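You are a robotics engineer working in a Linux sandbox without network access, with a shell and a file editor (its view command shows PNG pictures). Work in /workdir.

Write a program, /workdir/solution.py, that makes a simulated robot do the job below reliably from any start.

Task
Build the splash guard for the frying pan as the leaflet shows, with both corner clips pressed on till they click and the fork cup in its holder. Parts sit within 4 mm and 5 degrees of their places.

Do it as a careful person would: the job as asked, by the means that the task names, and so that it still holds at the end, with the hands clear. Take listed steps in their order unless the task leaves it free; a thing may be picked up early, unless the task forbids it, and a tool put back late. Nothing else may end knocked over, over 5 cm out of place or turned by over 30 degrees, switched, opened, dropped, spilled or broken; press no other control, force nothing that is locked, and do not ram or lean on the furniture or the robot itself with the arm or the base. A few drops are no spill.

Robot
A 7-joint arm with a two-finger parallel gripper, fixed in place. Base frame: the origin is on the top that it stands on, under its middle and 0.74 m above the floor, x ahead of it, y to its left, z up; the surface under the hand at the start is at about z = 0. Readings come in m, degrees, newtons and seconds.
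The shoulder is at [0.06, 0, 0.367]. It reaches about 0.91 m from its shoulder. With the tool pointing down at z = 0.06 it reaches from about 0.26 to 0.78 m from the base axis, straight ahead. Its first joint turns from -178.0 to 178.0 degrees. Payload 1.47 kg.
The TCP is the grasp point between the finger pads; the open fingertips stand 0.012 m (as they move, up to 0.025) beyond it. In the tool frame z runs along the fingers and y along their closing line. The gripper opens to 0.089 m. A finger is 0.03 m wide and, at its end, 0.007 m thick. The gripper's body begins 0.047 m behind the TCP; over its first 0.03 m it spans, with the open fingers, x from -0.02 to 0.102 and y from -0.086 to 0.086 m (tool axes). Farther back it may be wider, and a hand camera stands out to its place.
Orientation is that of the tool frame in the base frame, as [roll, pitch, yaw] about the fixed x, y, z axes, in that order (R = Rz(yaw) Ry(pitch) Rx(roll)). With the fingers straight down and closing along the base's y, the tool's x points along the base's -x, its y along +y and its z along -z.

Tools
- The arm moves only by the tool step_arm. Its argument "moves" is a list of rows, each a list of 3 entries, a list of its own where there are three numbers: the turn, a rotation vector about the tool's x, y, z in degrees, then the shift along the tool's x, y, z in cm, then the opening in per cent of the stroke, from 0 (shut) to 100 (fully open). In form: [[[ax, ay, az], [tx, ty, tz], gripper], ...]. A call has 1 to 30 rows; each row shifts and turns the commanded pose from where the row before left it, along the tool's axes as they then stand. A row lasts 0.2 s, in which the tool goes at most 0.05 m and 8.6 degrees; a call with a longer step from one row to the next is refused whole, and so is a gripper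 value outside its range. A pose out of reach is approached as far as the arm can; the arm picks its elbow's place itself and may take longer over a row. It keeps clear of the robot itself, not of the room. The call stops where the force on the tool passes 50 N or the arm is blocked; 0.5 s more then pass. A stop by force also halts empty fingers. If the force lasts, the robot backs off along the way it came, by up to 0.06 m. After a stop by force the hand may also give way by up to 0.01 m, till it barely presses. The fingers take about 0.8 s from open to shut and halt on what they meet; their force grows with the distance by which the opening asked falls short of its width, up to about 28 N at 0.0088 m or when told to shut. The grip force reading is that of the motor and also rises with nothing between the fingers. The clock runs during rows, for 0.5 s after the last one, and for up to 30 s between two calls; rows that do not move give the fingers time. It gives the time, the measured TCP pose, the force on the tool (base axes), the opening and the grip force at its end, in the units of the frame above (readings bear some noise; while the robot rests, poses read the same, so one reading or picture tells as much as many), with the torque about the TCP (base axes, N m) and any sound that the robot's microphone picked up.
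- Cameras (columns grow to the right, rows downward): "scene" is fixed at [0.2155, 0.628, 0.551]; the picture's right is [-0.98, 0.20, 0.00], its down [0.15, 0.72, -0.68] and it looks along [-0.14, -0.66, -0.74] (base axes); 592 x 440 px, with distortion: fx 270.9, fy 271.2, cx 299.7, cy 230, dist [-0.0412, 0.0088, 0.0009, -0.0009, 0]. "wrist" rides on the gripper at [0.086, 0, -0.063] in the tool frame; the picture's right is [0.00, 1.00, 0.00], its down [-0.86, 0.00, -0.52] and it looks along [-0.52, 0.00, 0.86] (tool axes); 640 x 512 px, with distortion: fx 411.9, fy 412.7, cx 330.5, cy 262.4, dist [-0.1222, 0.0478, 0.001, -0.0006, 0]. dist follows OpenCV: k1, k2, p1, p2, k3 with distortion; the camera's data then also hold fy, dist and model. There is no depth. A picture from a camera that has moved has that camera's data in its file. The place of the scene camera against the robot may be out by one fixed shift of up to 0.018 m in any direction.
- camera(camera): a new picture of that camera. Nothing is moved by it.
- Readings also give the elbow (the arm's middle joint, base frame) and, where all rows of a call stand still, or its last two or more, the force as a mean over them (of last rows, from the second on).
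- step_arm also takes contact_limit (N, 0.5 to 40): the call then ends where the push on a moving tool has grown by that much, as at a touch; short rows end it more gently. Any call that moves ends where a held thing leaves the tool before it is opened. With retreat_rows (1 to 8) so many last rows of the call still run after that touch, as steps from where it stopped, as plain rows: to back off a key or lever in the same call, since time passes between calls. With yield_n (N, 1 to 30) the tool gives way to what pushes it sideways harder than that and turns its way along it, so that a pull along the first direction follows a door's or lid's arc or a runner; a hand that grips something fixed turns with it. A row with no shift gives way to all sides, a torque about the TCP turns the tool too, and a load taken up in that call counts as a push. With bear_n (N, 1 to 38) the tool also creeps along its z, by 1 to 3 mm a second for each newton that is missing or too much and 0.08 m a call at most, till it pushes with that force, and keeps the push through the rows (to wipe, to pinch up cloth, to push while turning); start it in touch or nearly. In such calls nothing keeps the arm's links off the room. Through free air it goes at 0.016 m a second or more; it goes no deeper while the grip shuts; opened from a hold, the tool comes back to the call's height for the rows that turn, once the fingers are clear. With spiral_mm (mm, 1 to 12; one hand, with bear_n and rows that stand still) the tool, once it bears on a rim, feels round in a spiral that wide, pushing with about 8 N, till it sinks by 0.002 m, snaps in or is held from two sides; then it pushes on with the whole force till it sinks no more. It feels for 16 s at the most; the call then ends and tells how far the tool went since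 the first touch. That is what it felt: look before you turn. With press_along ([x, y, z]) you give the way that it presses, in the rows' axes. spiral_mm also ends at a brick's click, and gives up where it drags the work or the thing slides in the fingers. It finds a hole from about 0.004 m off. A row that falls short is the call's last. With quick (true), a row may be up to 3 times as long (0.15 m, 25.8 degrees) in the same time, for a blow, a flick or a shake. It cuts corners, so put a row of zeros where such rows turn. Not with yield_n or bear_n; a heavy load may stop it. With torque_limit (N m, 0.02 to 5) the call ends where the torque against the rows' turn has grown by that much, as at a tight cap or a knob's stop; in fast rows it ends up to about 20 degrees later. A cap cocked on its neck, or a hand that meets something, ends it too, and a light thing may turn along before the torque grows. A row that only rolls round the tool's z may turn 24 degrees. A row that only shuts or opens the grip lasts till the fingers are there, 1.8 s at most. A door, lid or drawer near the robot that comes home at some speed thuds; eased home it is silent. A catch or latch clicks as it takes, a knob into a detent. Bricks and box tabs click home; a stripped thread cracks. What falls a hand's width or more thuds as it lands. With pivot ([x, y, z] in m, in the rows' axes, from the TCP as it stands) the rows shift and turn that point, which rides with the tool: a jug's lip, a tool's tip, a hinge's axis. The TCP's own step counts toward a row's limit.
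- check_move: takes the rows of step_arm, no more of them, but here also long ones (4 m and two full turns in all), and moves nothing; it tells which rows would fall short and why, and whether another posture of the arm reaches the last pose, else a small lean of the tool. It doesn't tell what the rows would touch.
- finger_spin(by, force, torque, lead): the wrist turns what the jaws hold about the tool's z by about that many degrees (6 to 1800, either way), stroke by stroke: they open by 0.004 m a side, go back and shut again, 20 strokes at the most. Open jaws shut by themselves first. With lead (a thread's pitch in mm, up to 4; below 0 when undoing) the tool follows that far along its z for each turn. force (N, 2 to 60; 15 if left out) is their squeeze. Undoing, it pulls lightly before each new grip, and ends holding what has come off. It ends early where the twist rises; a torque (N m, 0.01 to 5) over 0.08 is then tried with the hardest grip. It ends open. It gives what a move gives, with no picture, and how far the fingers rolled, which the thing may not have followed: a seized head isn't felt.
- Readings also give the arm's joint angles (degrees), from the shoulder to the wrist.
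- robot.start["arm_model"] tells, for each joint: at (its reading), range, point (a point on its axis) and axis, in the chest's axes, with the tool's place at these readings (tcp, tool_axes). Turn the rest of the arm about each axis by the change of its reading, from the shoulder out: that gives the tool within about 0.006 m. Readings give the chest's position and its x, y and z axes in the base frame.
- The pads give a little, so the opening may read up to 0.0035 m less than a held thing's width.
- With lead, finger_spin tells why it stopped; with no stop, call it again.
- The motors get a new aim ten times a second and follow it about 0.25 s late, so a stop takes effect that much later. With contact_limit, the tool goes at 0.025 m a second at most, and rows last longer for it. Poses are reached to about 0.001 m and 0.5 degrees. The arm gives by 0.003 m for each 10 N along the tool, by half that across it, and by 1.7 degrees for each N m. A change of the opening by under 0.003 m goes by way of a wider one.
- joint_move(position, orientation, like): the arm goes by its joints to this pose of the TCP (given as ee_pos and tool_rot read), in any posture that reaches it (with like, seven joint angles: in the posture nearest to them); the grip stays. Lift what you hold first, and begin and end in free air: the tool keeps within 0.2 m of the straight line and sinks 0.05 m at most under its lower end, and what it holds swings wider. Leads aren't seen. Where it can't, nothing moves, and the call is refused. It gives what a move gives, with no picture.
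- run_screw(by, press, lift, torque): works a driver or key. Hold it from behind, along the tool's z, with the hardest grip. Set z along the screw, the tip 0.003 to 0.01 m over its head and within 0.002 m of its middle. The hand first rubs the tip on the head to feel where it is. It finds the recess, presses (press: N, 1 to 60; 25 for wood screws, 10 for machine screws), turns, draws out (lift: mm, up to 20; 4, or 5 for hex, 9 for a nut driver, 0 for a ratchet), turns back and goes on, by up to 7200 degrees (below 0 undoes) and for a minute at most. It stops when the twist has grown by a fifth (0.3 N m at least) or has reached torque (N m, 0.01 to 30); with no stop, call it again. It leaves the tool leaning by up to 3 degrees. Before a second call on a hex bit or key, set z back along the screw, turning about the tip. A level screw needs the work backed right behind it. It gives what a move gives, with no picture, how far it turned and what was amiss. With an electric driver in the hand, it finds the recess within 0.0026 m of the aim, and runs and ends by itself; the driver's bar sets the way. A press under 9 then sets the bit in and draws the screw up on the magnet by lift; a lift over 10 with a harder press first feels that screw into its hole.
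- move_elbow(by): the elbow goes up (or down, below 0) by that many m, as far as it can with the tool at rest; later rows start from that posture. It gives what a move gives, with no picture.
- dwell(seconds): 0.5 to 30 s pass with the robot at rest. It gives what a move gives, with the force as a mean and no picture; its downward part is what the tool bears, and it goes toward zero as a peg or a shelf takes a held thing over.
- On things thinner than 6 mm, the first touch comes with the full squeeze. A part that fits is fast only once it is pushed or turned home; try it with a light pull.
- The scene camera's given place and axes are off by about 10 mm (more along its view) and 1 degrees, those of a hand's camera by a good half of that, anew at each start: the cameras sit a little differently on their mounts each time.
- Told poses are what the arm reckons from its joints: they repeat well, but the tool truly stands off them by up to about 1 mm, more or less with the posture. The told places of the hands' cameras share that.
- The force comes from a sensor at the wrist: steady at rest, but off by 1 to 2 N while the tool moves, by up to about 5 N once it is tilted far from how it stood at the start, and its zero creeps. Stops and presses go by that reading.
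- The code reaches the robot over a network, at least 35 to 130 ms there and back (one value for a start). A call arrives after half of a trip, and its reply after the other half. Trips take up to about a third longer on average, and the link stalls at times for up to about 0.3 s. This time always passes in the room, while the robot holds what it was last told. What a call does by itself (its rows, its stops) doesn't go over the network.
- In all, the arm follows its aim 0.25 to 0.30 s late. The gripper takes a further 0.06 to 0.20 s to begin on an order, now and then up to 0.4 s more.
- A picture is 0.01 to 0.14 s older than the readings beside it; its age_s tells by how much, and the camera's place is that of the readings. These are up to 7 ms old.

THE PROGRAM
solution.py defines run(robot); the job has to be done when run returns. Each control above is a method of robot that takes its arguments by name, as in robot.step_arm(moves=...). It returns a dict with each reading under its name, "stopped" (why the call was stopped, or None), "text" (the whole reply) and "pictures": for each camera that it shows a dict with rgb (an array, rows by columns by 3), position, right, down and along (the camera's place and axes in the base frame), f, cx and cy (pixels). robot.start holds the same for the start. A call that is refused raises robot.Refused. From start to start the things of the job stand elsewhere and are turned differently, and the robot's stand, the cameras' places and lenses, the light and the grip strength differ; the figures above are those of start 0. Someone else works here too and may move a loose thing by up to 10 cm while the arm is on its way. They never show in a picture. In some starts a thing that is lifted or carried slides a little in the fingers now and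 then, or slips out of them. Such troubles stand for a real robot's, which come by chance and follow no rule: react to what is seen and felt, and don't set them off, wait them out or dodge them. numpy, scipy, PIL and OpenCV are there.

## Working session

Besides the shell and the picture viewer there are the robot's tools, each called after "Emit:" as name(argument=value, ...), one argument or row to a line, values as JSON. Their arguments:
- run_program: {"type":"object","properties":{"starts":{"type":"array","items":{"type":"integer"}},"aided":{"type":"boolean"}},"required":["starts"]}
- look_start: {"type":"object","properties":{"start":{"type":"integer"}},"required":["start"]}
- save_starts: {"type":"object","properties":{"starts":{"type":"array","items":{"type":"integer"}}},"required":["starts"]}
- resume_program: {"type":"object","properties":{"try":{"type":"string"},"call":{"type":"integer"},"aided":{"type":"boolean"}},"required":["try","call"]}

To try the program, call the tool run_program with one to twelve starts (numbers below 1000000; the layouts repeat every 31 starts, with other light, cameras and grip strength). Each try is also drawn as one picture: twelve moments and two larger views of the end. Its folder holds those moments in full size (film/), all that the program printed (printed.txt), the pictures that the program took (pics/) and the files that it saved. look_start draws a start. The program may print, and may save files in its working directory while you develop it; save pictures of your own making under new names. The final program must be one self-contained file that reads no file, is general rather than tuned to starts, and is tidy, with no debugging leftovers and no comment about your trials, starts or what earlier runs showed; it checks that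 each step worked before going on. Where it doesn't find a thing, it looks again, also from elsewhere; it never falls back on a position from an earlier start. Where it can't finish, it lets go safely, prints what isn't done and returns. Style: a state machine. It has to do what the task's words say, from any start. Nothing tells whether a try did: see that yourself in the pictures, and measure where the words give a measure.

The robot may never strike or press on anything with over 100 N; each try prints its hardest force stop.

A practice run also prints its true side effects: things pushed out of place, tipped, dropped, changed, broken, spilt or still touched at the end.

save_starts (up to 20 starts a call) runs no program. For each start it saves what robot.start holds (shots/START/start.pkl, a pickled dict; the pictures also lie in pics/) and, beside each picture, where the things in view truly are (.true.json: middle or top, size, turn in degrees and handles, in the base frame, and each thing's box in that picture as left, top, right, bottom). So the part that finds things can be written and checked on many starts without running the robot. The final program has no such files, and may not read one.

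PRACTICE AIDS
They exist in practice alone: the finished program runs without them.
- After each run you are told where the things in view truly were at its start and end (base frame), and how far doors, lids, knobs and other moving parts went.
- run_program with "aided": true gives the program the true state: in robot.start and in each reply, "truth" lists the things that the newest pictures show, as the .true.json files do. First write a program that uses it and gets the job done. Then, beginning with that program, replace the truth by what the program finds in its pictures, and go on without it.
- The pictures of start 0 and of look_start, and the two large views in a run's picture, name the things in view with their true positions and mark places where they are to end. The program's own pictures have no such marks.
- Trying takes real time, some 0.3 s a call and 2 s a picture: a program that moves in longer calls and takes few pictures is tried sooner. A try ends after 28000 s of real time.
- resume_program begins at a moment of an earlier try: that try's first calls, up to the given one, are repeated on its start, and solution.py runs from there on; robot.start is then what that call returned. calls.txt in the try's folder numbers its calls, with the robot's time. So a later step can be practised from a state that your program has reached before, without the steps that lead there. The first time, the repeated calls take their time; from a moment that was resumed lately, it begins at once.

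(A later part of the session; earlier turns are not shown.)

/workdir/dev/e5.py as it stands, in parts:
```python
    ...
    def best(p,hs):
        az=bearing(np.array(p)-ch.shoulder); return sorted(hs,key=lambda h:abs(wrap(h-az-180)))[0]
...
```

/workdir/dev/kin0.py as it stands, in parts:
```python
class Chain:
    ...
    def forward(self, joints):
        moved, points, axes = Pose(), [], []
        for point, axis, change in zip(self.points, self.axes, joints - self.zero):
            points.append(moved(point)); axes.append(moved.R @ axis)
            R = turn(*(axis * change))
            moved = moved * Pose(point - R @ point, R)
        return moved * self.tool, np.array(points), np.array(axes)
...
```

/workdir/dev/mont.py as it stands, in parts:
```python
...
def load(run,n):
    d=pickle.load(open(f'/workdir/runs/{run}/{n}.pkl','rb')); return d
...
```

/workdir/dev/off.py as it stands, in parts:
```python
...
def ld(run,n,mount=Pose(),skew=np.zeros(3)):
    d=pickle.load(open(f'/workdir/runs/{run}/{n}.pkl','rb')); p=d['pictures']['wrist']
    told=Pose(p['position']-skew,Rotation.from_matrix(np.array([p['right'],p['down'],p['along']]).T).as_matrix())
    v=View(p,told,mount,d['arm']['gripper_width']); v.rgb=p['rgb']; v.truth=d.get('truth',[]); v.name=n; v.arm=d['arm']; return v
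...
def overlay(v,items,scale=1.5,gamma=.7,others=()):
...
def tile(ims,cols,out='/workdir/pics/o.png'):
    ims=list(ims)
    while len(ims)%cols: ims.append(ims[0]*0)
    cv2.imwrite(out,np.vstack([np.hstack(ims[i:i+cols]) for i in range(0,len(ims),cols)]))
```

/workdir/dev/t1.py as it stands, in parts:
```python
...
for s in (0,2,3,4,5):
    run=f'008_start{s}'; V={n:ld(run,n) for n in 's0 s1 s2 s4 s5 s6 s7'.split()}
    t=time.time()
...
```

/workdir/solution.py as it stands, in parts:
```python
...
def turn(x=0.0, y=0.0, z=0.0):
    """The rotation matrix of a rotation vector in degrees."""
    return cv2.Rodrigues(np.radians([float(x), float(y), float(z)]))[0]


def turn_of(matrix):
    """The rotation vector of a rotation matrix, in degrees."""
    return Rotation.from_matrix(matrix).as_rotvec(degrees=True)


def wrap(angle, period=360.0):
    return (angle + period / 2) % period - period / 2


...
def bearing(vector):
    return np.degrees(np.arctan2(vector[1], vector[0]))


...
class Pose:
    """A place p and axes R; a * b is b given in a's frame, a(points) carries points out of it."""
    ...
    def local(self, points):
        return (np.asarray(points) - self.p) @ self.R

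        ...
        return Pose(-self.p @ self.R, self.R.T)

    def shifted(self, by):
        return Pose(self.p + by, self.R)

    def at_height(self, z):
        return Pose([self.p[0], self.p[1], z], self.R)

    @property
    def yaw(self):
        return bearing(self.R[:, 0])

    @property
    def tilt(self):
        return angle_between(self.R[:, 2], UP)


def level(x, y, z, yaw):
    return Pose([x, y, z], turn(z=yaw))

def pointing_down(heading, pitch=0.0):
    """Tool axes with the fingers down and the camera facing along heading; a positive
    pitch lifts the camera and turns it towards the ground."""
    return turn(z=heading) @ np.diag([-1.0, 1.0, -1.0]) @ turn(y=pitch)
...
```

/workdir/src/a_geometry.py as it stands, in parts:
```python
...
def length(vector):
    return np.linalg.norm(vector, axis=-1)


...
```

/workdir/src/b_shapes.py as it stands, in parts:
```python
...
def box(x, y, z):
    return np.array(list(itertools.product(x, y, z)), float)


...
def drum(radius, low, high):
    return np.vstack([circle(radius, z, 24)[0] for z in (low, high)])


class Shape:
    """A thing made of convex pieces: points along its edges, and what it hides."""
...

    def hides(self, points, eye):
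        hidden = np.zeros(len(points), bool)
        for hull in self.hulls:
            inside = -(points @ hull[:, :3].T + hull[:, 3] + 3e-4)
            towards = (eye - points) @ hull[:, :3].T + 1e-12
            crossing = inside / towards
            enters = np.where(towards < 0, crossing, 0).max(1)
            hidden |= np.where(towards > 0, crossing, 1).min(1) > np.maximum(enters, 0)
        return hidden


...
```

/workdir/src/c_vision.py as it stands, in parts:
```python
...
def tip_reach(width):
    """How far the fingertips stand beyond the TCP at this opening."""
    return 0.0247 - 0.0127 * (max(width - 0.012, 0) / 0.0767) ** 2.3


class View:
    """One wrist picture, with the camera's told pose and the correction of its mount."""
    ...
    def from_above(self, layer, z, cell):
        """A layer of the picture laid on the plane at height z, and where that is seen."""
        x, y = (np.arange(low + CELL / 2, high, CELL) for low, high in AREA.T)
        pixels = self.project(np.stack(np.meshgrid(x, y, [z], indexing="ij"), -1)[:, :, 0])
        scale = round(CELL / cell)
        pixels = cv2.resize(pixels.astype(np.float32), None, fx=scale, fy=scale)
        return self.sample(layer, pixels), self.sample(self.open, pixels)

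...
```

View /workdir/pics/o.png

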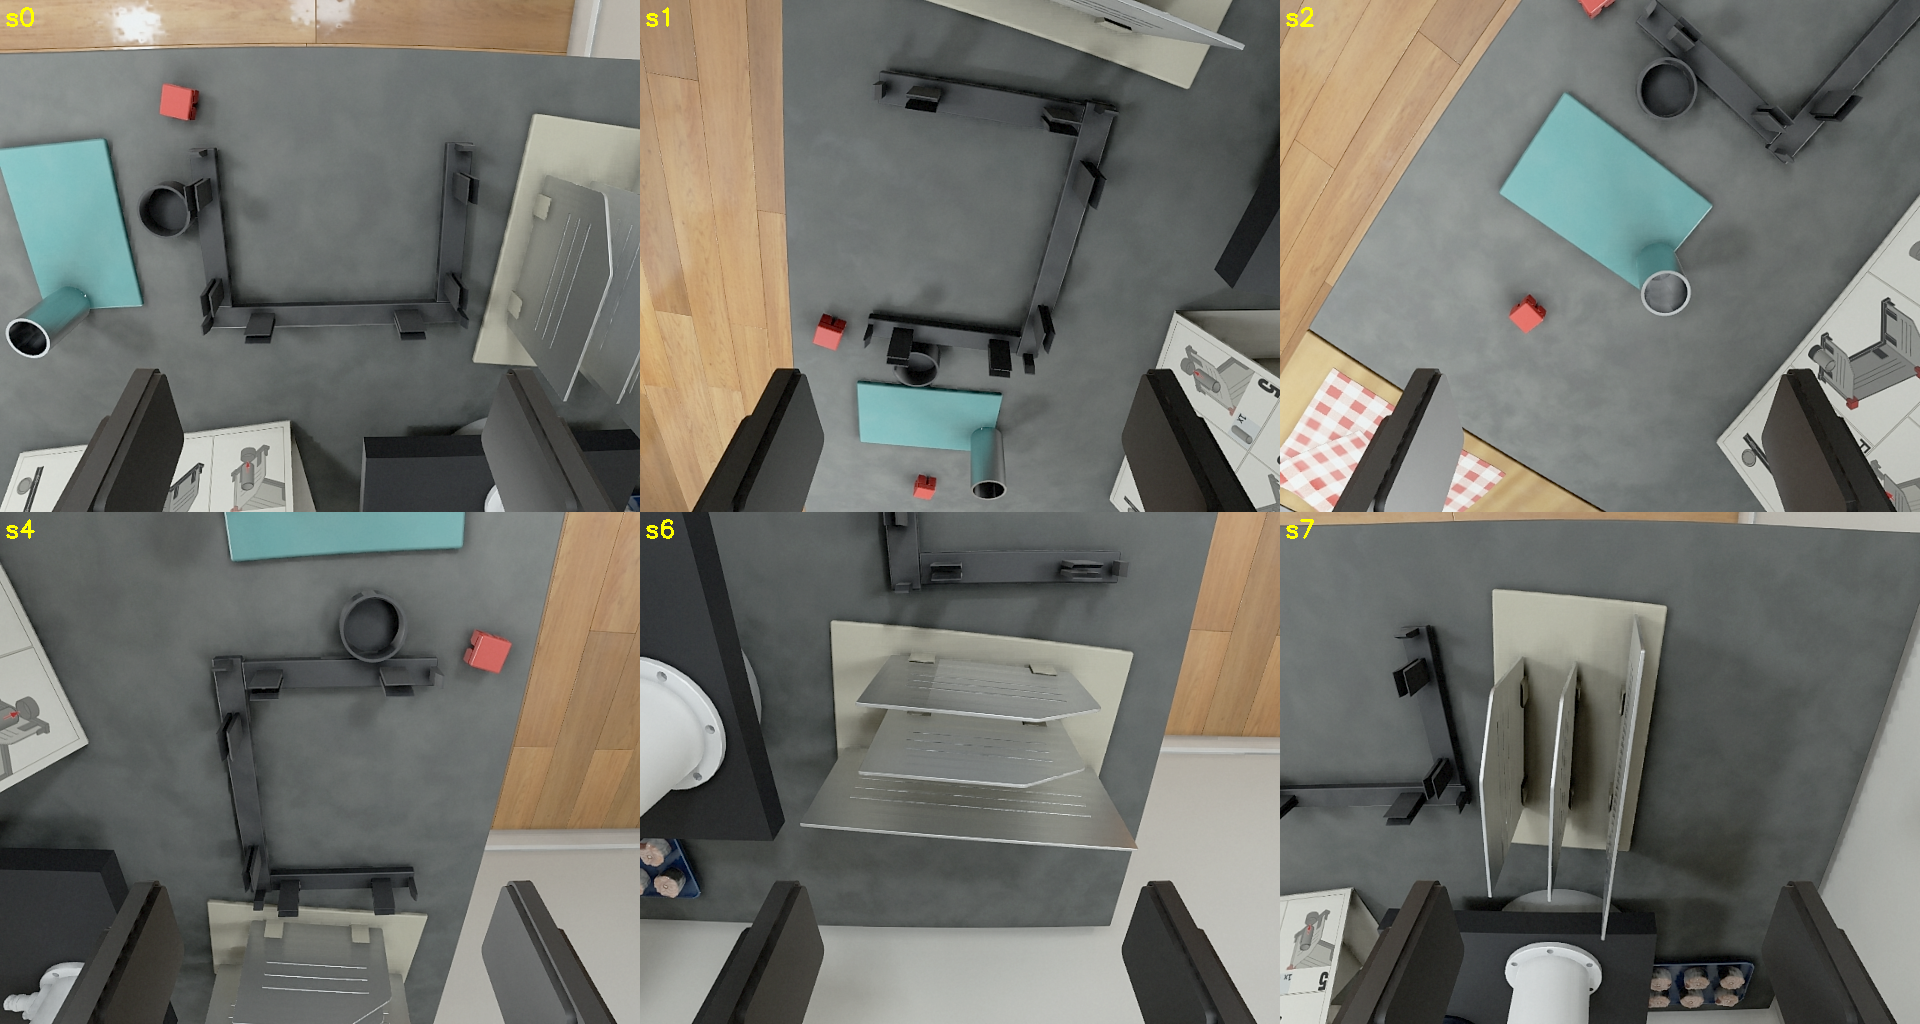

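```bash
cd /workdir && python3 - <<'E'
import pickle,numpy as np
np.set_printoptions(precision=4,suppress=True,linewidth=200)
for s in (0,7):
    d=pickle.load(open(f'shots/{s}/start.pkl','rb'))
    print({k:v for k,v in d.items() if k not in('pictures','text')})
    print({k:v for k,v in d['pictures']['wrist'].items() if k!='rgb'})
print(d['text'])
E
cat runs/008_start3/printed.txt | head -50; cat runs/009_start6/printed.txt; cat dev/e6.py
```

```text
{'stopped': None, 'clock': 0.0, 'ee_pos': [0.4433, 0.1321, 0.3399], 'tool_rot': [-180.0, -0.1, 179.9], 'ft_force': [0.0, 0.0, 0.0], 'moment': [0.0, 0.0, 0.0], 'gripper_width': 0.0887, 'grasp_force': 0.0, 'joint angles': [95.0, -34.8, -63.9, 126.2, -32.2, 73.6, -134.0], 'elbow': [0.12, -0.143, 0.6209], 'chest position': [0.0, -0.0002, 0.367], 'chest axes': [[1.0, -0.0002, 0.0], [0.0002, 1.0, 0.0], [0.0, 0.0, 1.0]], 'arm_model': {'at': [95.03, -34.76, -63.89, 126.23, -32.18, 73.6, -134.0], 'range': [[-175.0, 175.0], [-116.0, 118.0], [-175.0, 175.0], [-3.0, 181.0], [-175.0, 175.0], [-95.0, 178.0], [-175.0, 175.0]], 'point': [[0.06, 0.0, 0.0], [0.06, 0.0, 0.0], [0.0746, -0.1664, 0.2408], [0.1199, -0.1434, 0.2539], [0.3908, 0.0775, 0.2198], [0.3908, 0.0775, 0.2198], [0.4435, 0.1321, 0.1227]], 'axis': [[0.0, 0.0, 1.0], [-0.9961, -0.0877, 0.0], [0.05, -0.5679, 0.8216], [-0.503, 0.6963, 0.5119], [0.6664, 0.6897, -0.2833], [-0.7189, 0.6952, 0.0014], [-0.0017, 0.0002, -1.0]], 'slides': [False, False, False, False, False, False, False], 'tcp': [0.4433, 0.1321, -0.0271], 'tool_axes': [[-1.0, 0.0008, 0.0017], [0.0008, 1.0, 0.0002], [-0.0017, 0.0002, -1.0]]}}
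{'position': array([0.356 , 0.1319, 0.4033]), 'right': array([0.0021, 1.    , 0.0006]), 'down': array([ 0.8563, -0.002 ,  0.5165]), 'along': array([ 0.5165, -0.0005, -0.8563]), 'f': 411.9, 'cx': 330.5, 'cy': 262.4, 'fy': 412.7, 'dist': array([-0.1222,  0.0478,  0.001 , -0.0006,  0.    ]), 'model': 'radial', 'age_s': 0.054}
{'stopped': None, 'clock': 0.0, 'ee_pos': [0.2093, 0.4497, 0.3164], 'tool_rot': [-180.0, 0.0, -180.0], 'ft_force': [0.0, 0.0, 0.0], 'moment': [0.0, 0.0, 0.0], 'gripper_width': 0.0887, 'grasp_force': 0.0, 'joint angles': [64.8, 1.5, 6.9, 117.0, -0.2, 61.5, -108.1], 'elbow': [0.08, 0.057, 0.659], 'chest position': [-0.0001, 0.0, 0.3669], 'chest axes': [[1.0, -0.0002, 0.0], [0.0002, 1.0, 0.0], [0.0, 0.0, 1.0]], 'arm_model': {'at': [64.79, 1.49, 6.94, 117.04, -0.22, 61.51, -108.14], 'range': [[-175.0, 175.0], [-116.0, 118.0], [-175.0, 175.0], [-3.0, 181.0], [-175.0, 175.0], [-95.0, 178.0], [-175.0, 175.0]], 'point': [[0.06, 0.0, 0.0], [0.06, 0.0, 0.0], [0.0632, 0.0069, 0.2929], [0.0797, 0.0567, 0.2916], [0.1854, 0.3777, 0.1962], [0.1854, 0.3777, 0.1962], [0.2091, 0.4499, 0.0991]], 'axis': [[0.0, 0.0, 1.0], [-0.9048, 0.4259, 0.0], [0.0111, 0.0235, 0.9997], [-0.9496, 0.3135, 0.0031], [0.2741, 0.8348, -0.4774], [-0.9501, 0.3118, -0.0002], [0.0001, -0.0005, -1.0]], 'slides': [False, False, False, False, False, False, False], 'tcp': [0.2091, 0.4498, -0.0507], 'tool_axes': [[-1.0, 0.0005, -0.0001], [0.0005, 1.0, -0.0005], [0.0001, -0.0005, -1.0]]}}
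{'position': array([0.1221, 0.4495, 0.3798]), 'right': array([-0.0003,  1.    , -0.0011]), 'down': array([0.8567, 0.0008, 0.5159]), 'along': array([ 0.5159, -0.0008, -0.8567]), 'f': 411.9, 'cx': 330.5, 'cy': 262.4, 'fy': 412.7, 'dist': array([-0.1222,  0.0478,  0.001 , -0.0006,  0.    ]), 'model': 'radial', 'age_s': 0.041}
clock: 0.0
ee_pos: [0.2093, 0.4497, 0.3164]
tool_rot: [-180.0, 0.0, -180.0]
ft_force: [0.0, 0.0, 0.0]
moment: [0.0, 0.0, 0.0]
gripper_width: 0.0887
grasp_force: 0.0
joint angles: [64.8, 1.5, 6.9, 117.0, -0.2, 61.5, -108.1]
elbow: [0.08, 0.057, 0.659]
chest position: [-0.0001, 0.0, 0.3669]
chest axes: [[1.0, -0.0002, 0.0], [0.0002, 1.0, 0.0], [0.0, 0.0, 1.0]]
no ik [0.43215503 0.6553799  0.348024  ]
grip0 41.8 z0.1376 w 0.0032 Fz 0.8  
up 44.1 z0.3446 w 0.0028 Fz -0.7  
carried 47.0 z0.3447 w 0.0028 Fz -0.6  
over 48.9 z0.2122 w 0.0028 Fz -0.4  
seat 53.0 z0.1457 w 0.0028 Fz 2.0  stopped in row 4: the force on the tool changed by as much as was aske
grip1 69.9 z0.1378 w 0.0028 Fz 0.9  
up 72.2 z0.3450 w 0.0028 Fz 0.0  
carried 75.0 z0.3450 w 0.0028 Fz 0.0  
over 76.9 z0.2117 w 0.0028 Fz -0.2  
seat 80.7 z0.1525 w 0.0028 Fz 0.5  stopped in row 3: the force on the tool changed by as much as was aske
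grip2 98.8 z0.1376 w 0.0028 Fz 0.7  
up 100.8 z0.2991 w 0.0 Fz 3.6  stopped in row 7: the held thing left the tool; the commanded pose is 
carried 102.5 z0.3453 w 0.0 Fz 0.6  
over 104.5 z0.2120 w 0.0 Fz 0.6  
[ -67.5   33.6   97.9  109.6  -34.1   78.  -140. ] [ 37.912 -10.926   0.    123.617  -7.106  59.578  41.096]
[0.521 0.115 0.36 ]
[0.491 0.164 0.29 ]
[0.468 0.188 0.264]
[0.456 0.208 0.277]
[0.445 0.233 0.319]
[0.429 0.26  0.371]
all refused it found no way there; nothing moved [ 38. -11.   0. 124.  -7.  60.  41.]
0.25 ok 3.4 [-41.  22.  73. 113. -27.  73. -95.] [-40.4, 21.4, 72.2, 113.3, -26.3, 72.9, -95.5]
0.5 ok 5.1 [-15.  11.  49. 117. -21.  69. -49.] [-12.8, 11.1, 46.7, 116.5, -20.1, 68.8, -50.0]
0.75 ok 6.8 [ 12.   0.  24. 120. -14.  64.  -4.] [6.8, 0.2, 29.2, 120.1, -13.9, 64.3, -4.0]
1 ok 8.6 [ 38. -11.   0. 124.  -7.  60.  41.] [36.0, -11.0, 2.0, 123.7, -7.1, 59.5, 41.3]
over ok 9.9 [ 29.  13.   0. 133.   0.  33.  29.] [30.5, 13.3, -1.1, 133.2, 0.7, 33.5, 29.0]
touch 13.0 [0.4501, 0.2199, 0.0243] [179.8, 0.2, -0.1] F [-0.5, -0.7, 0.6] M [0.08, -0.03, 0.01] w 0.0 22.7 {'stopped': "stopped in row 2: the force on the tool changed by as much as was asked; the commanded pose now lies on the row's line, as far along as the tool got", 'stopped in row 2': "the force on the tool changed by as much as was asked; the commanded pose now lies on the row's line, as far along as the tool got"}
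touch 16.4 [0.4497, 0.22, 0.025] [180.0, 0.0, -0.1] F [-0.2, -0.8, 1.6] M [0.08, 0.0, 0.02] w 0.03 0.1 {'stopped': "stopped in row 2: the force on the tool changed by as much as was asked; the commanded pose now lies on the row's line, as far along as the tool got", 'stopped in row 2': "the force on the tool changed by as much as was asked; the commanded pose now lies on the row's line, as far along as the tool got"}
touch 20.9 [0.4507, 0.2203, 0.0124] [180.0, 0.1, -0.1] F [-0.2, -1.2, 1.1] M [0.13, -0.02, 0.01] w 0.0884 0.4 {'stopped': "stopped in row 2: the force on the tool changed by as much as was asked; the commanded pose now lies on the row's line, as far along as the tool got", 'stopped in row 2': "the force on the tool changed by as much as was asked; the commanded pose now lies on the row's line, as far along as the tool got"}
near ok 27.4 [ 37. -61.   0. 165.   0.  76. 122.] [34.5, -61.6, 2.3, 165.4, 2.2, 75.8, 120.2]
every row is in reach None
near ok 28.5 [ 36. -53.   0. 162.   0.  71. 121.] [33.5, -53.4, 1.9, 162.3, 1.8, 71.0, 119.2]
every row is in reach [ 35.864  -2.26    0.    177.6    -0.021   4.662 120.886]
near ok 30.2 [  0. -60.   0. 165.   0.  75.  85.] [-1.4, -59.8, 0.7, 164.7, 1.0, 75.2, 83.8]
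every row is in reach None
far ok 34.1 [71. 54.  0. 64. -1. 27.  2.] [70.7, 53.7, 0.5, 63.6, -1.6, 27.9, 2.1]
every row is in reach [70.944 83.14   0.    47.866 -2.201 14.003  2.91 ]
far ok 36.3 [71. 51.  0. 75. -4.  9.  4.] [71.6, 50.8, -0.9, 75.5, -2.4, 8.7, 3.5]
every row is in reach [ 68.677  83.247   0.     54.213 -21.893  -2.627  20.938]
far ok 39.9 [ 70.  53.   0.  66.  30.  26. 136.] [70.7, 53.2, -2.0, 65.5, 33.0, 26.8, 135.1]
every row is in reach [ 71.005  83.79    0.     45.62   45.481  17.078 121.04 ]
def run(robot):
    np.set_printoptions(precision=3,suppress=True,linewidth=200)
    a=Arm2(robot); ch=Chain(robot.start)
    a.go([*a.p[:2],.36]); q0=np.array(a.last['joint angles'])
    R=pointing_down(180,10); p=np.array([.33,.26,0])-R@CAMZ*.48-R@CAMP
    q=ch.posture(Pose(p,R)); print(q0,q)
    for t in np.linspace(0,1,6): print(ch.forward(q0+(q-q0)*t)[0].p)
    def jq(q,tag):
        P=ch.forward(q)[0]
        try: a.jm(P.p,P.R,like=q); print(tag,'ok',a.last['clock'],q.round(),a.last['joint angles'])
        except robot.Refused as e: print(tag,'refused',e,q.round())
    jq(q,'all')
    for t in (.25,.5,.75,1): jq(q0+(q-q0)*t,t)
    # touch the table
    g=Pose([.45,.22,.15],pointing_down(180)); jq(ch.posture(g),'over')
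    for w in (0,34,100):
        a.go([.45,.22,.035],g=w); a.go([.45,.22,.005],contact_limit=3); a.say('touch'); a.go([.45,.22,.05])
    a.go([.45,.22,.3])
    # near the base
    for (x,y) in ((.216,.119),(.24,.13),(.26,.0)):
        g=Pose([x,y,.3],pointing_down(95)); q=ch.posture(g)
        if q is None: print('none');continue
        jq(q,'near'); print(robot.check_move(moves=[[[0,0,0],[0,0,22],70]])['text'], ch.posture(g.at_height(.08)))
    for (x,y,h,pt) in ((.324,.766,250,35),(.324,.766,250,45),(.324,.766,90,-40)):
        g=Pose([x,y,.25],pointing_down(h,pt)); q=ch.posture(g)
        if q is None: print('none');continue
        jq(q,'far'); print(robot.check_move(moves=[[[0,0,0],list(g.R.T@[0,0,-22.5]),70]])['text'], ch.posture(g.at_height(.025)))
        a.snap('far%d'%pt,'scene')
```

```bash
cd /workdir && python3 - <<'E'
exec(open('/workdir/dev/off.py').read())
import os
ns=[('008_start2',n) for n in 'pre0 up0 over0 pre1 over1 done2 ipre0 iup0 iover0 ipre2 iover2 idone2'.split()]
V=[ld(r,n) for r,n in ns if os.path.exists(f'runs/{r}/{n}.pkl')]
print(os.listdir('runs/008_start2'),os.listdir('runs/008_start5'))
tile([overlay(v,[],scale=.75) for v in V],4)
E
```

```text
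['rack0.pkl', 's5.pkl', 'film', 's6.pkl', 'calls.txt', 's7.pkl', 'solution.py', 'lost.pkl', 'done0.pkl', 's8.pkl', 'up1.pkl', 's1.pkl', 'pre1.pkl', 's0.pkl', 'up0.pkl', 's4.pkl', 's2.pkl', 'printed.txt', 'over0.pkl', 'pre0.pkl', 'pics', 'over1.pkl', 'rack1.pkl', 'film.png'] ['rack0.pkl', 's5.pkl', 'items1.pkl', 'film', 'idone0.pkl', 's6.pkl', 'rack2.pkl', 'calls.txt', 's7.pkl', 'done1.pkl', 'items0.pkl', 'ipre2.pkl', 'solution.py', 'done0.pkl', 'pre2.pkl', 's8.pkl', 'up1.pkl', 's1.pkl', 'iup2.pkl', 'ipre1.pkl', 'pre1.pkl', 'ipre0.pkl', 's0.pkl', 'up0.pkl', 's4.pkl', 'idone2.pkl', 's2.pkl', 'printed.txt', 'iover0.pkl', 'items2.pkl', 'over0.pkl', 'up2.pkl', 'idone1.pkl', 'iup1.pkl', 'iover2.pkl', 'iup0.pkl', 'pre0.pkl', 'over2.pkl', 'pics', 'over1.pkl', 'iover1.pkl', 'rack1.pkl', 'done2.pkl', 'film.png']
```

```bash
cd /workdir && python3 - <<'E'
exec(open('/workdir/dev/off.py').read())
import os
ns=[('008_start5',n) for n in 'pre0 up0 over0 pre1 over1 done2 ipre0 iup0 iover0 ipre2 iover2 idone2'.split()]
V=[ld(r,n) for r,n in ns if os.path.exists(f'runs/{r}/{n}.pkl')]
tile([overlay(v,[],scale=.75) for v in V],4)
E
cat runs/008_start5/printed.txt
```

```text
no ik [0.43215503 0.6553799  0.348024  ]
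grip0 40.6 z0.1375 w 0.0032 Fz 0.2  
up 42.8 z0.3451 w 0.0028 Fz -1.5  
carried 45.3 z0.3442 w 0.0028 Fz -1.3  
over 47.2 z0.2117 w 0.0028 Fz -1.4  
seat 51.0 z0.1455 w 0.0028 Fz -0.4  stopped in row 4: the force on the tool changed by as much as was aske
grip1 68.3 z0.1382 w 0.0032 Fz 0.4  
up 70.5 z0.3451 w 0.0028 Fz -0.8  
carried 72.8 z0.3446 w 0.0028 Fz -0.7  
over 74.8 z0.2117 w 0.0028 Fz -0.4  
seat 78.7 z0.1462 w 0.0028 Fz 0.5  stopped in row 4: the force on the tool changed by as much as was aske
grip2 95.1 z0.1380 w 0.0028 Fz 0.2  
up 97.6 z0.3454 w 0.0028 Fz -0.7  
carried 99.8 z0.3453 w 0.0028 Fz -0.7  
over 101.6 z0.2118 w 0.0028 Fz -0.5  
seat 105.5 z0.1460 w 0.0028 Fz 0.4  stopped in row 4: the force on the tool changed by as much as was aske
grip corner clip 123.5 z0.0390 w 0.03 Fz 0.6  
up 126.2 z0.2997 w 0.03 Fz 0.2  
carried 128.2 z0.2996 w 0.03 Fz 0.1  
over 129.8 z0.2154 w 0.03 Fz -0.3  
seat 132.1 z0.1908 w 0.03 Fz 0.8 snap stopped in row 2: the force on the tool changed by as much as was aske
grip corner clip 149.6 z0.0395 w 0.03 Fz 0.2  
up 153.0 z0.2993 w 0.03 Fz 0.0  
carried 155.8 z0.2994 w 0.03 Fz -0.1  
over 157.2 z0.2143 w 0.03 Fz -0.1  
seat 159.4 z0.1913 w 0.03 Fz 1.2 snap stopped in row 2: the force on the tool changed by as much as was aske
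grip fork cup 178.0 z0.0787 w 0.0472 Fz 0.4  
up 180.4 z0.3002 w 0.0472 Fz -0.6  
carried 182.5 z0.3008 w 0.0472 Fz -0.4  
over 184.8 z0.1152 w 0.0472 Fz -0.6  
seat 187.4 z0.0841 w 0.0472 Fz 0.5  stopped in row 2: the force on the tool changed by as much as was aske
```

View /workdir/pics/o.png

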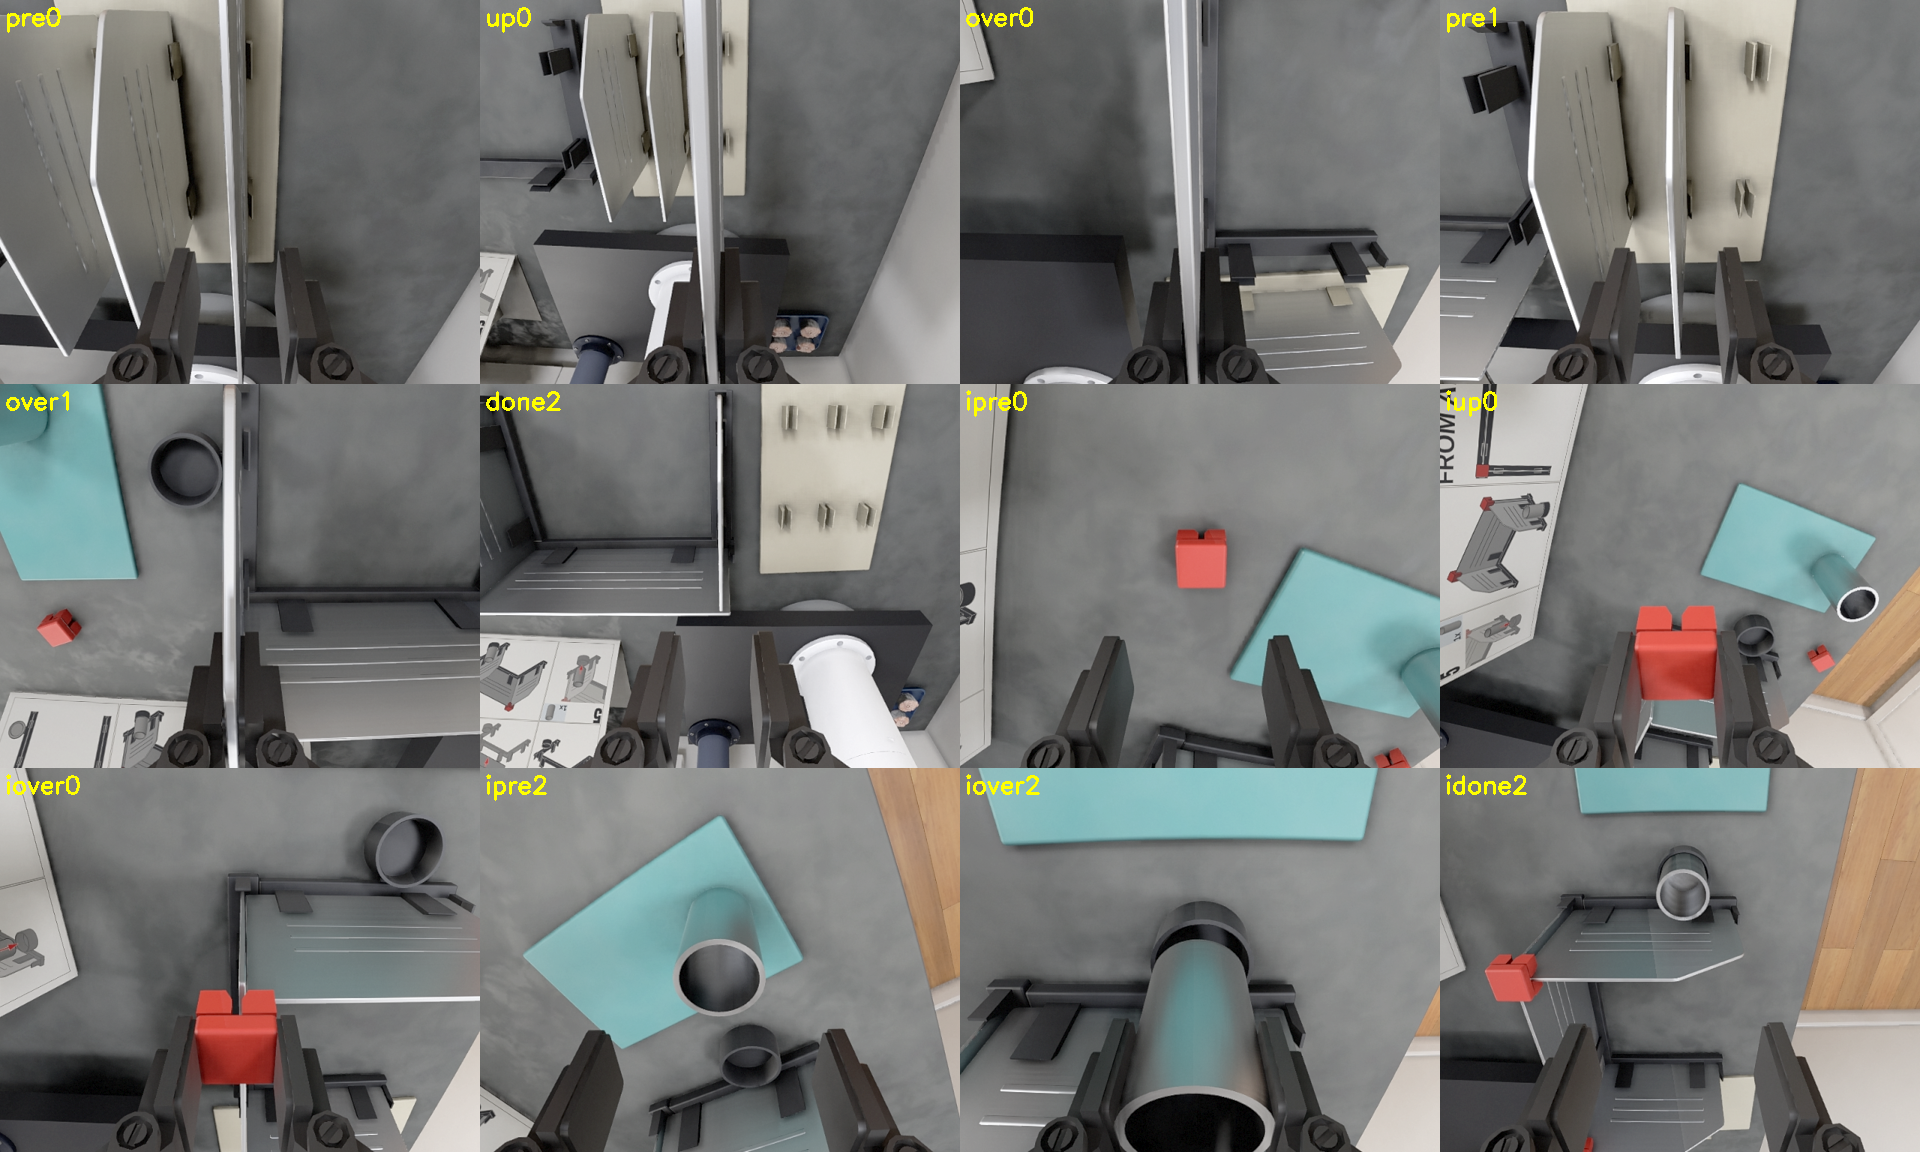

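View /workdir/runs/008_start5/film.png

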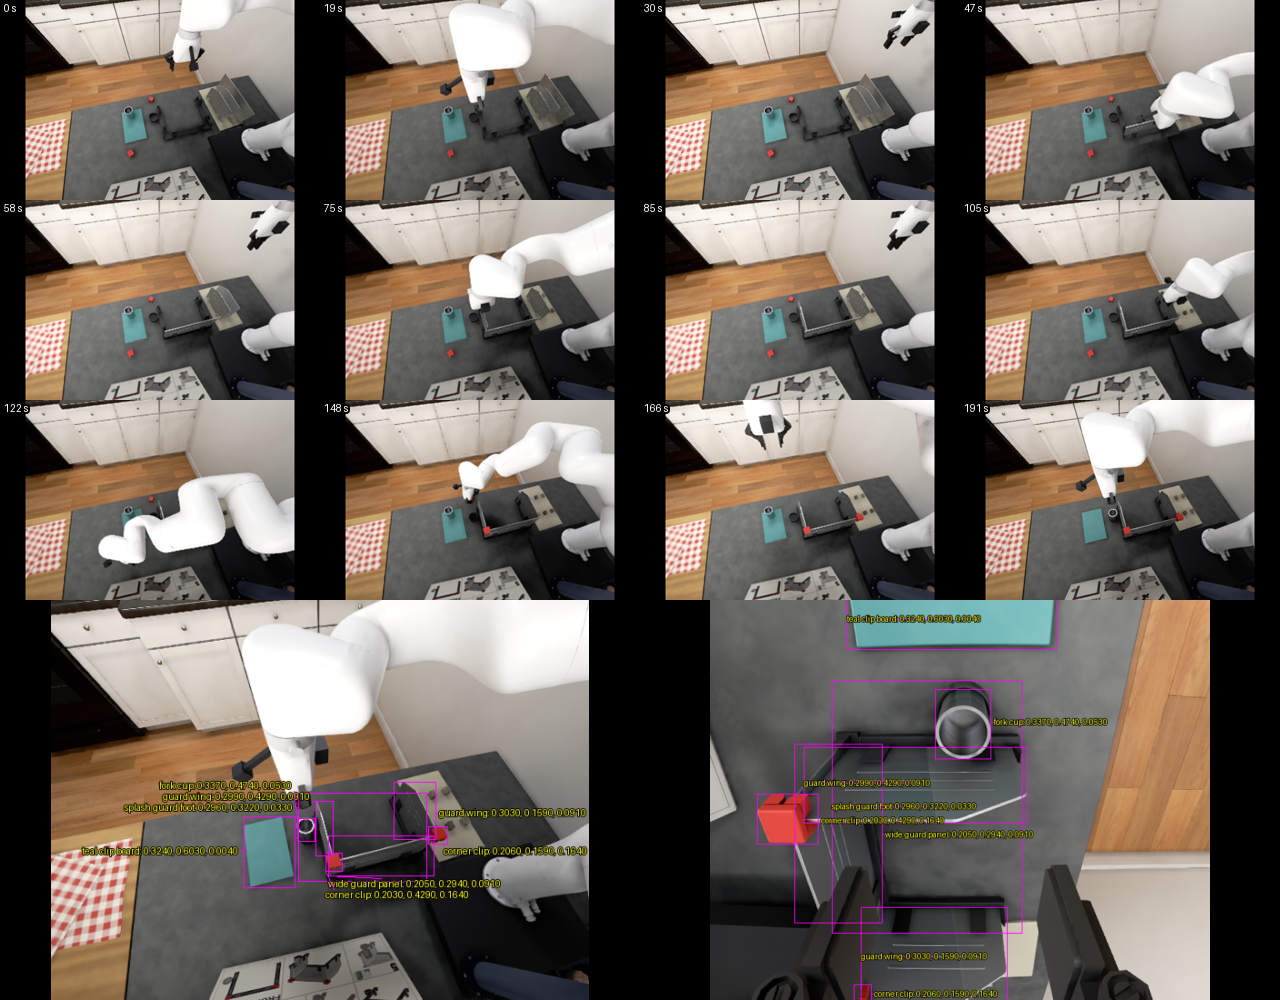

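```bash
cd /workdir && cat > /tmp/a.py <<'E'
exec(open('/workdir/dev/off.py').read())
exec(open('/workdir/dev/kin0.py').read())
for s in (0,2,3,4,5):
    st=pickle.load(open(f'shots/{s}/start.pkl','rb')); ch=Chain(st); cam=st['pictures']['scene']['position']
    out=[]
    for f in sorted(glob.glob(f'runs/008_start{s}/*.pkl'),key=os.path.getmtime):
        d=pickle.load(open(f,'rb')); out.append((d['arm']['clock'],np.array(d['arm']['joint angles']),f))
    out.sort(key=lambda t:t[0]); best=(9,)
    for (t0,a,f0),(t1,b,f1) in zip(out,out[1:]):
        for u in np.linspace(0,1,20):
            T,P,A=ch.forward(a+(b-a)*u)
            pts=np.vstack([np.linspace(P[4]-.3425*A[4],P[4],10),np.linspace(P[6]-.1*A[6],T.p,10)])
            d=length(pts-cam).min()
            if d<best[0]: best=(round(d,3),f0,f1,round(u,2))
    print(s,cam,best)
AREA[:]=[[-.45,-.6],[.7,1.0]]
ims=[]
for s,n in ((5,'up0'),(4,'s7'),(3,'s7'),(2,'s7')):
    v=ld(f'008_start{s}',n); im,_=v.from_above(v.rgb[:,:,::-1].copy(),0,.003); im=(255*(im/255.)**.6).astype(np.uint8)
    for x in np.arange(-.4,.7,.1): 
        r=int((x+.45)/.003); im[r,::4]=(0,255,255); cv2.putText(im,'%.1f'%x,(2,r),0,.4,(0,255,255))
    ims.append(im)
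tile(ims,2)
E
python3 /tmp/a.py
```

```text
0 [0.22 0.63 0.55] (np.float64(0.158), 'runs/008_start0/s1.pkl', 'runs/008_start0/s2.pkl', np.float64(1.0))
2 [0.22 0.49 0.54] (np.float64(0.113), 'runs/008_start2/s1.pkl', 'runs/008_start2/s2.pkl', np.float64(1.0))
3 [0.39 0.49 0.71] (np.float64(0.052), 'runs/008_start3/s1.pkl', 'runs/008_start3/s2.pkl', np.float64(0.84))
4 [0.07 0.63 0.55] (np.float64(0.291), 'runs/008_start4/s1.pkl', 'runs/008_start4/s2.pkl', np.float64(1.0))
5 [0.06 0.5  0.71] (np.float64(0.153), 'runs/008_start5/ipre0.pkl', 'runs/008_start5/iup0.pkl', np.float64(1.0))
```

View /workdir/pics/o.png

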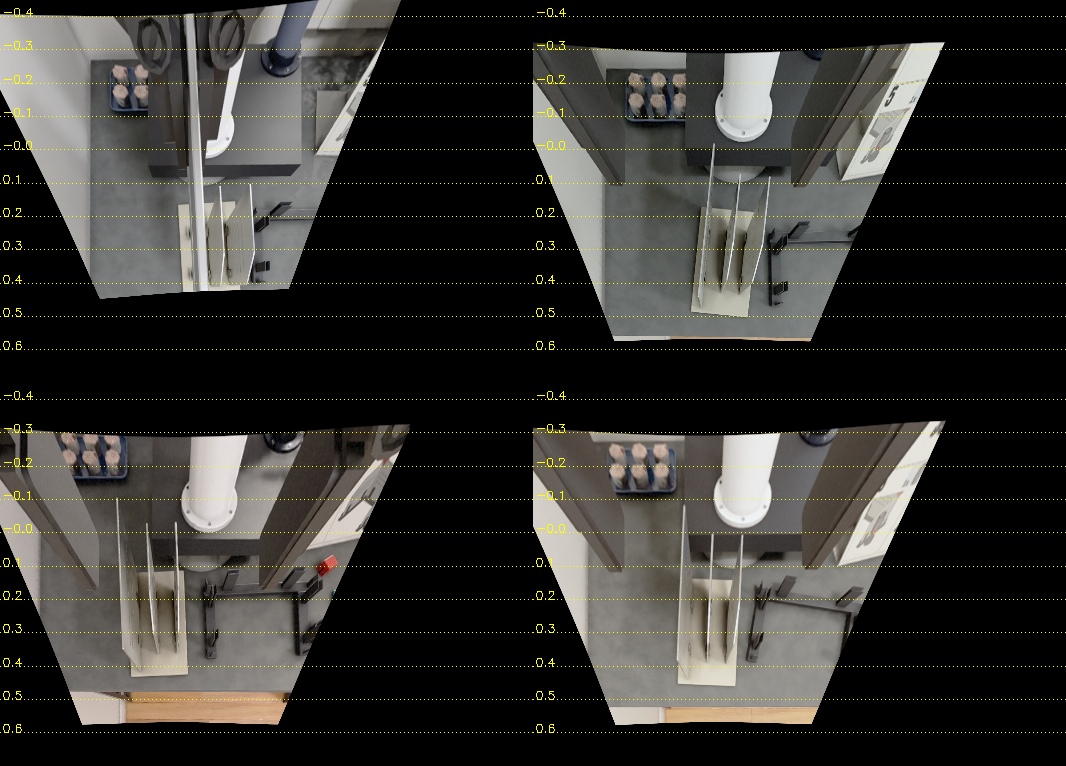

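```bash
cd /workdir && cat > src/d_arm.py <<'E'


# ------------------------------------------------------------------------------- the arm

STROKE = 0.089
SHOULDER = np.array([0.06, 0.0, 0.367])
BEHIND = -0.22          # no link goes farther back than this
FIXTURES = [(Shape([piece], 0.05), Pose()) for piece in (
    box((-2, 2), (-2, 2), (-0.1, 0)),                   # the counter
    box((-0.15, 0.138), (-0.14, 0.215), (0, 0.1)),      # the robot's stand
    drum(0.04, 0, 1.2) + [-0.11, 0.165, 0])]            # the post on it
COLUMN = (Shape([drum(0.08, 0, 0.43) + SHOULDER * [1, 1, 0]], 0.05), Pose())


class Setback(Exception):
    """A step did not go as it should."""


def finger_balls(width):
    """The fingers as balls (x, y, z, radius) in the tool frame."""
    y, tip = width / 2, tip_reach(width)
    return np.array([[x, side * (y + out), tip - back, radius] for side in (-1, 1)
                     for out, back, radius, across in (
                         (0.0035, 0.004, 0.003, (-0.012, -0.004, 0.004, 0.012)),
                         (0.005, 0.018, 0.007, (-0.009, 0.009)),
                         (0.008, 0.034, 0.010, (-0.008, 0.008)))
                     for x in across])


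def hand_balls(width):
    """The knuckles, the gripper's body and the camera as balls in the tool frame."""
    y = width / 2
    pairs = [(y + 0.012, -0.028, 0.018), (y + 0.021, -0.055, 0.021), (y / 2 + 0.035, -0.08, 0.022),
             (0.025, -0.125, 0.04)]
    return np.array([[0, side * out, z, radius] for out, z, radius in pairs for side in (-1, 1)]
                    + [[0.086, 0, -0.066, 0.026], [0.06, 0, -0.1, 0.02], [0, 0, -0.17, 0.045]])


def placed(pose, balls):
    return np.c_[pose(balls[:, :3]), balls[:, 3]]


def clearance(balls, obstacles):
    """The least distance of the balls from the (shape, pose) obstacles, or somewhat less."""
    return min((shape.distance(pose.local(balls[:, :3])) - balls[:, 3]).min()
               for shape, pose in obstacles)


class Chain:
    """The arm's joints: where they put the tool and the links, and which reach a pose."""

    def __init__(self, start):
        model = start["arm_model"]
        chest = Pose(start["chest position"], np.array(start["chest axes"]).T)
        self.zero = np.array(model["at"])
        self.low, self.high = np.array(model["range"]).T + [[4], [-4]]
        self.low[3] = 28
        self.points = chest(model["point"])
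        self.axes = np.array(model["axis"]) @ chest.R.T
        self.axes /= length(self.axes)[:, None]
        self.tool = chest * Pose(model["tcp"], np.array(model["tool_axes"]).T)

    def forward(self, joints):
        """The tool's pose, and a point and the direction of each joint's axis."""
        moved, points, axes = Pose(), [], []
        for point, axis, change in zip(self.points, self.axes, joints - self.zero):
            points.append(moved(point))
            axes.append(moved.R @ axis)
            R = turn(*(axis * change))
            moved = moved * Pose(point - R @ point, R)
        return moved * self.tool, np.array(points), np.array(axes)

    def solve(self, goal, seed):
        """Joints near seed that reach goal, with the third one kept; None if there are none."""
        joints, free = np.array(seed, float), [0, 1, 3, 4, 5, 6]
        for _ in range(25):
            tool, points, axes = self.forward(joints)
            miss = np.r_[goal.p - tool.p, 0.3 * cv2.Rodrigues(goal.R @ tool.R.T)[0].ravel()]
            if length(miss) < 3e-4:
                return joints if ((self.low < joints) & (joints < self.high)).all() else None
            J = np.hstack([np.cross(axes, tool.p - points), 0.3 * axes])[free].T
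            step = np.degrees(np.linalg.solve(J.T @ J + 1e-4 * np.eye(6), J.T @ miss))
            joints[free] += step / max(1.0, np.abs(step).max() / 20)
        return None

    def postures(self, goal):
        """Elbow-up joints that reach goal, the plainest first."""
        wrist = goal([0, 0, -0.247]) - SHOULDER
        if length(wrist) < 0.77:
            azimuth = bearing(wrist)
            roll = wrap(270 + azimuth - bearing(goal.R[:, 1]))
            for swivel in (0, 25, -25):
                joints = self.solve(goal, [azimuth - swivel, 15, swivel, 110, 0, 55, roll])
                if joints is not None:
                    yield joints

    def room(self, joints, width, obstacles, load=None):
        """How far the arm, its hand and a held (shape, pose in the hand) stay from everything."""
        tool, points, axes = self.forward(joints)
        upper = np.c_[np.linspace(points[1], points[3], 4)[1:], np.full(3, 0.065)]
        fore = np.vstack([np.linspace(points[4] - 0.34 * axes[4], points[4], 7),
                          points[6] - 0.08 * axes[6]])
        balls = [np.c_[fore, np.full(8, 0.06)], placed(tool, hand_balls(width)),
                 placed(tool, finger_balls(width))]
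        if load:
            balls.append(placed(tool * load[1], load[0].balls))
        balls = np.vstack(balls)
        both = np.vstack([upper, balls])
        return min(clearance(both, FIXTURES + obstacles), clearance(balls[2:], [COLUMN]),
                   (both[:, 0] - both[:, 3]).min() - BEHIND)

    def route(self, start, end, room, depth=0):
        """Joint waypoints from start to end, between which the tool stays up and clear."""
        path = np.linspace(start, end, 2 * int(np.abs(end - start).max() / 12) + 5)
        tools = [self.forward(joints)[0] for joints in path]
        places = np.array([tool.p for tool in tools])
        sinks = min(places[[0, -1], 2]) - places[:, 2].min()
        strays = length(places - np.linspace(places[0], places[-1], len(path))).max()
        blocked = min(map(room, path[1:-1])) < min(0.008, room(start) - 0.001, room(end) - 0.001)
        if sinks < 0.02 and strays < 0.13 and not blocked:
            return [end]
        tool = tools[len(path) // 2]
        out = (tool.p - SHOULDER) * [1, 1, 0]
        out *= np.clip(length(out), 0.33, 0.68) / length(out)
        height = max(places[[0, -1], 2]) + 0.04 * blocked
        middle = self.solve(Pose(SHOULDER + out, tool.R).at_height(height), (start + end) / 2)
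        if middle is None or depth == 3:
            raise Setback("there is no free way for the arm")
        return self.route(start, middle, room, depth + 1) + self.route(middle, end, room, depth + 1)


class Arm:
    """The robot's controls, in terms of poses in the base frame."""

    def __init__(self, robot):
        self.robot, self.chain = robot, Chain(robot.start)
        self.reading = robot.start
        self.aim, self.opening = self.tool, STROKE
        self.mount = Pose()
        self.skew = robot.start["pictures"]["wrist"]["position"] - self.tool(CAMERA.p)

    @property
    def tool(self):
        axes = Rotation.from_euler("xyz", self.reading["tool_rot"], degrees=True).as_matrix()
        return Pose(self.reading["ee_pos"], axes)

    @property
    def joints(self):
        return np.array(self.reading["joint angles"])

    @property
    def width(self):
        return self.reading["gripper_width"]

    def rows(self, goal, speed):
        """The rows of a straight move from the present aim to goal."""
        way, spin = goal.p - self.aim.p, turn_of(self.aim.R.T @ goal.R)
        count = int(max(length(way) / (0.2 * speed), length(spin) / 5)) + 1
        return [[list(spin / count), list(100 * way / count @ self.aim.R @ turn(*spin * i / count)),
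                 100 * self.opening / STROKE] for i in range(count)]

    def still(self, count):
        return [[[0, 0, 0], [0, 0, 0], 100 * self.opening / STROKE]] * count

    def run_rows(self, rows, **options):
        """Runs the rows; tells why they were stopped, if they were."""
        for first in range(0, len(rows), 30):
            self.reading = self.robot.step_arm(moves=rows[first:first + 30], **options)
            if self.reading["stopped"]:
                return self.reading["stopped"]
        return None

    def line(self, goal, speed=0.12, **options):
        """Moves straight to goal; tells why it was stopped, if it was."""
        stopped = self.run_rows(self.rows(goal, speed) + self.still(1), **options)
        self.aim = self.tool if stopped else goal
        return stopped

    def move(self, goal, speed=0.12):
        """Moves straight to goal through free air."""
        if self.line(goal, speed) or length(self.tool.p - goal.p) > 0.005:
            raise Setback(f"a move fell short ({self.reading['stopped']})")

    def set_opening(self, opening):
        self.opening = min(opening, STROKE)
        self.run_rows(self.still(2))

    def travel(self, joints, obstacles, load=None):
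        """Goes by the joints to a posture, round what is in the way."""
        def room(at):
            return self.chain.room(at, self.width, obstacles, load)

        for waypoint in self.chain.route(self.joints, joints, room):
            goal = self.chain.forward(waypoint)[0]
            angles = Rotation.from_matrix(goal.R).as_euler("xyz", degrees=True)
            self.reading = self.robot.joint_move(
                position=list(goal.p), orientation=list(angles), like=list(waypoint))
            self.aim = self.tool if self.reading["stopped"] else goal
            if self.reading["stopped"]:
                raise Setback(f"the arm was stopped on its way ({self.reading['stopped']})")

    def view(self):
        """A wrist picture, taken at rest."""
        self.reading = self.robot.dwell(seconds=0.5)
        picture = self.robot.camera(camera="wrist")["pictures"]["wrist"]
        axes = Rotation.from_matrix(np.c_[picture["right"], picture["down"], picture["along"]])
        told = Pose(picture["position"] - self.skew, axes.as_matrix())
        return View(picture, told, self.mount, self.width)

    def look(self, target, distance, heading, obstacles, load=None):
        """A picture of target from about this distance and heading."""
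        for aside, pitch in itertools.product((0, 25, -25, 50, -50, 90, -90, 180),
                                              (10, 0, 25, -15, 45)):
            R = pointing_down(heading + aside, pitch)
            goal = Pose(target - R @ CAMERA([0, 0, distance]), R)
            for joints in self.chain.postures(goal):
                if goal.p[2] > 0.24 and self.chain.room(joints, self.width, obstacles, load) > 0.02:
                    self.travel(joints, obstacles, load)
                    return self.view()
        raise Setback("there is no place to look from")
E
python3 - <<'E'
import re
p='/workdir/src/b_shapes.py'; s=open(p).read()
s=s.replace('''    def hides(self, points, eye):
''','''    @property
    def balls(self):
        """Its edge points as balls (x, y, z, radius), for finding what it would touch."""
        return np.c_[self.points, np.zeros(len(self.points))][::2]

    def distance(self, points):
        """How far each point is outside the shape, or somewhat less."""
        return np.min([(points @ hull[:, :3].T + hull[:, 3]).max(1) for hull in self.hulls], 0)

    def hides(self, points, eye):
''')
open(p,'w').write(s)
E
cat > dev/harness.py <<'E'


# ---- development harness
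import pickle, time, traceback
np.set_printoptions(precision=3, suppress=True, linewidth=200)
LOG = {"n": 0, "truth": [], "views": []}
_view = Arm.view
def view_logged(self):
    robot = self.robot
    class Spy:
        def __getattr__(s, k): return getattr(robot, k)
        def camera(s, **k):
            r = robot.camera(**k); LOG["reply"] = r; return r
    self.robot = Spy()
    try: v = _view(self)
    finally: self.robot = robot
    r = LOG["reply"]; LOG["truth"] = r.get("truth", []); v.name = "v%02d" % LOG["n"]; LOG["n"] += 1
    pic = dict(r["pictures"]["wrist"])
    pickle.dump({"pictures": {"wrist": pic}, "truth": LOG["truth"], "skew": self.skew, "mount": (self.mount.p, self.mount.R), "tag": LOG.get("state"),
                 "arm": {k: x for k, x in self.reading.items() if k not in ("pictures", "truth")}}, open(v.name + ".pkl", "wb"))
    return v
Arm.view = view_logged
E
cat > dev/e7.py <<'E'
def run(robot):
    arm=Arm(robot); arm.move(arm.aim.at_height(.35))
    ob=[(Shape([box((.15,.55),(-.25,.5),(0,.17))],.05),Pose()),(Shape([box((-.2,.0),(.2,.8),(0,.265))],.05),Pose())]
    def look(t,d,h):
        try:
            t0=time.time(); v=arm.look(np.array(t,float),d,h,ob); print(v.name,arm.reading['clock'],arm.reading['ee_pos'],arm.reading['tool_rot'],arm.joints,round(time.time()-t0,1)); return v
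        except (Setback,robot.Refused) as e: print('FAIL',t,e)
    look([.33,.26,0],.48,180)
    c=np.array([t for t in LOG['truth'] if t['name']=='splash guard foot'][0]['centre'])
    look(c,.42,100); look([.3,.6,0],.48,150); look([.2,.55,0],.45,330); look(c,.42,0);  look(c,.42,270)
    look([.34,-.07,.08],.40,270); look([.34,-.07,.08],.42,180)
    look([.3,.62,0],.45,250)
    cup=[t for t in LOG['truth'] if t['name']=='fork cup']
    if cup and cup[0]['tilt']>45:
        for h in (90,270,0,180): look(cup[0]['centre'],.33,h)
    cam=robot.start['pictures']['scene']['position']
    if cam[2]<.6 and cam[0]>.3:
        for q in arm.chain.postures(Pose(cam+[0,-.2,-.09],pointing_down(180))):
            arm.travel(q,ob); print('through',cam,arm.line(arm.aim.shifted([0,.3,0]),contact_limit=4),arm.reading['ee_pos']); break
E
cat src/[a-d]_*.py dev/harness.py dev/e7.py > solution.py && python3 -c "import solution"
```

```text
(no output)
```

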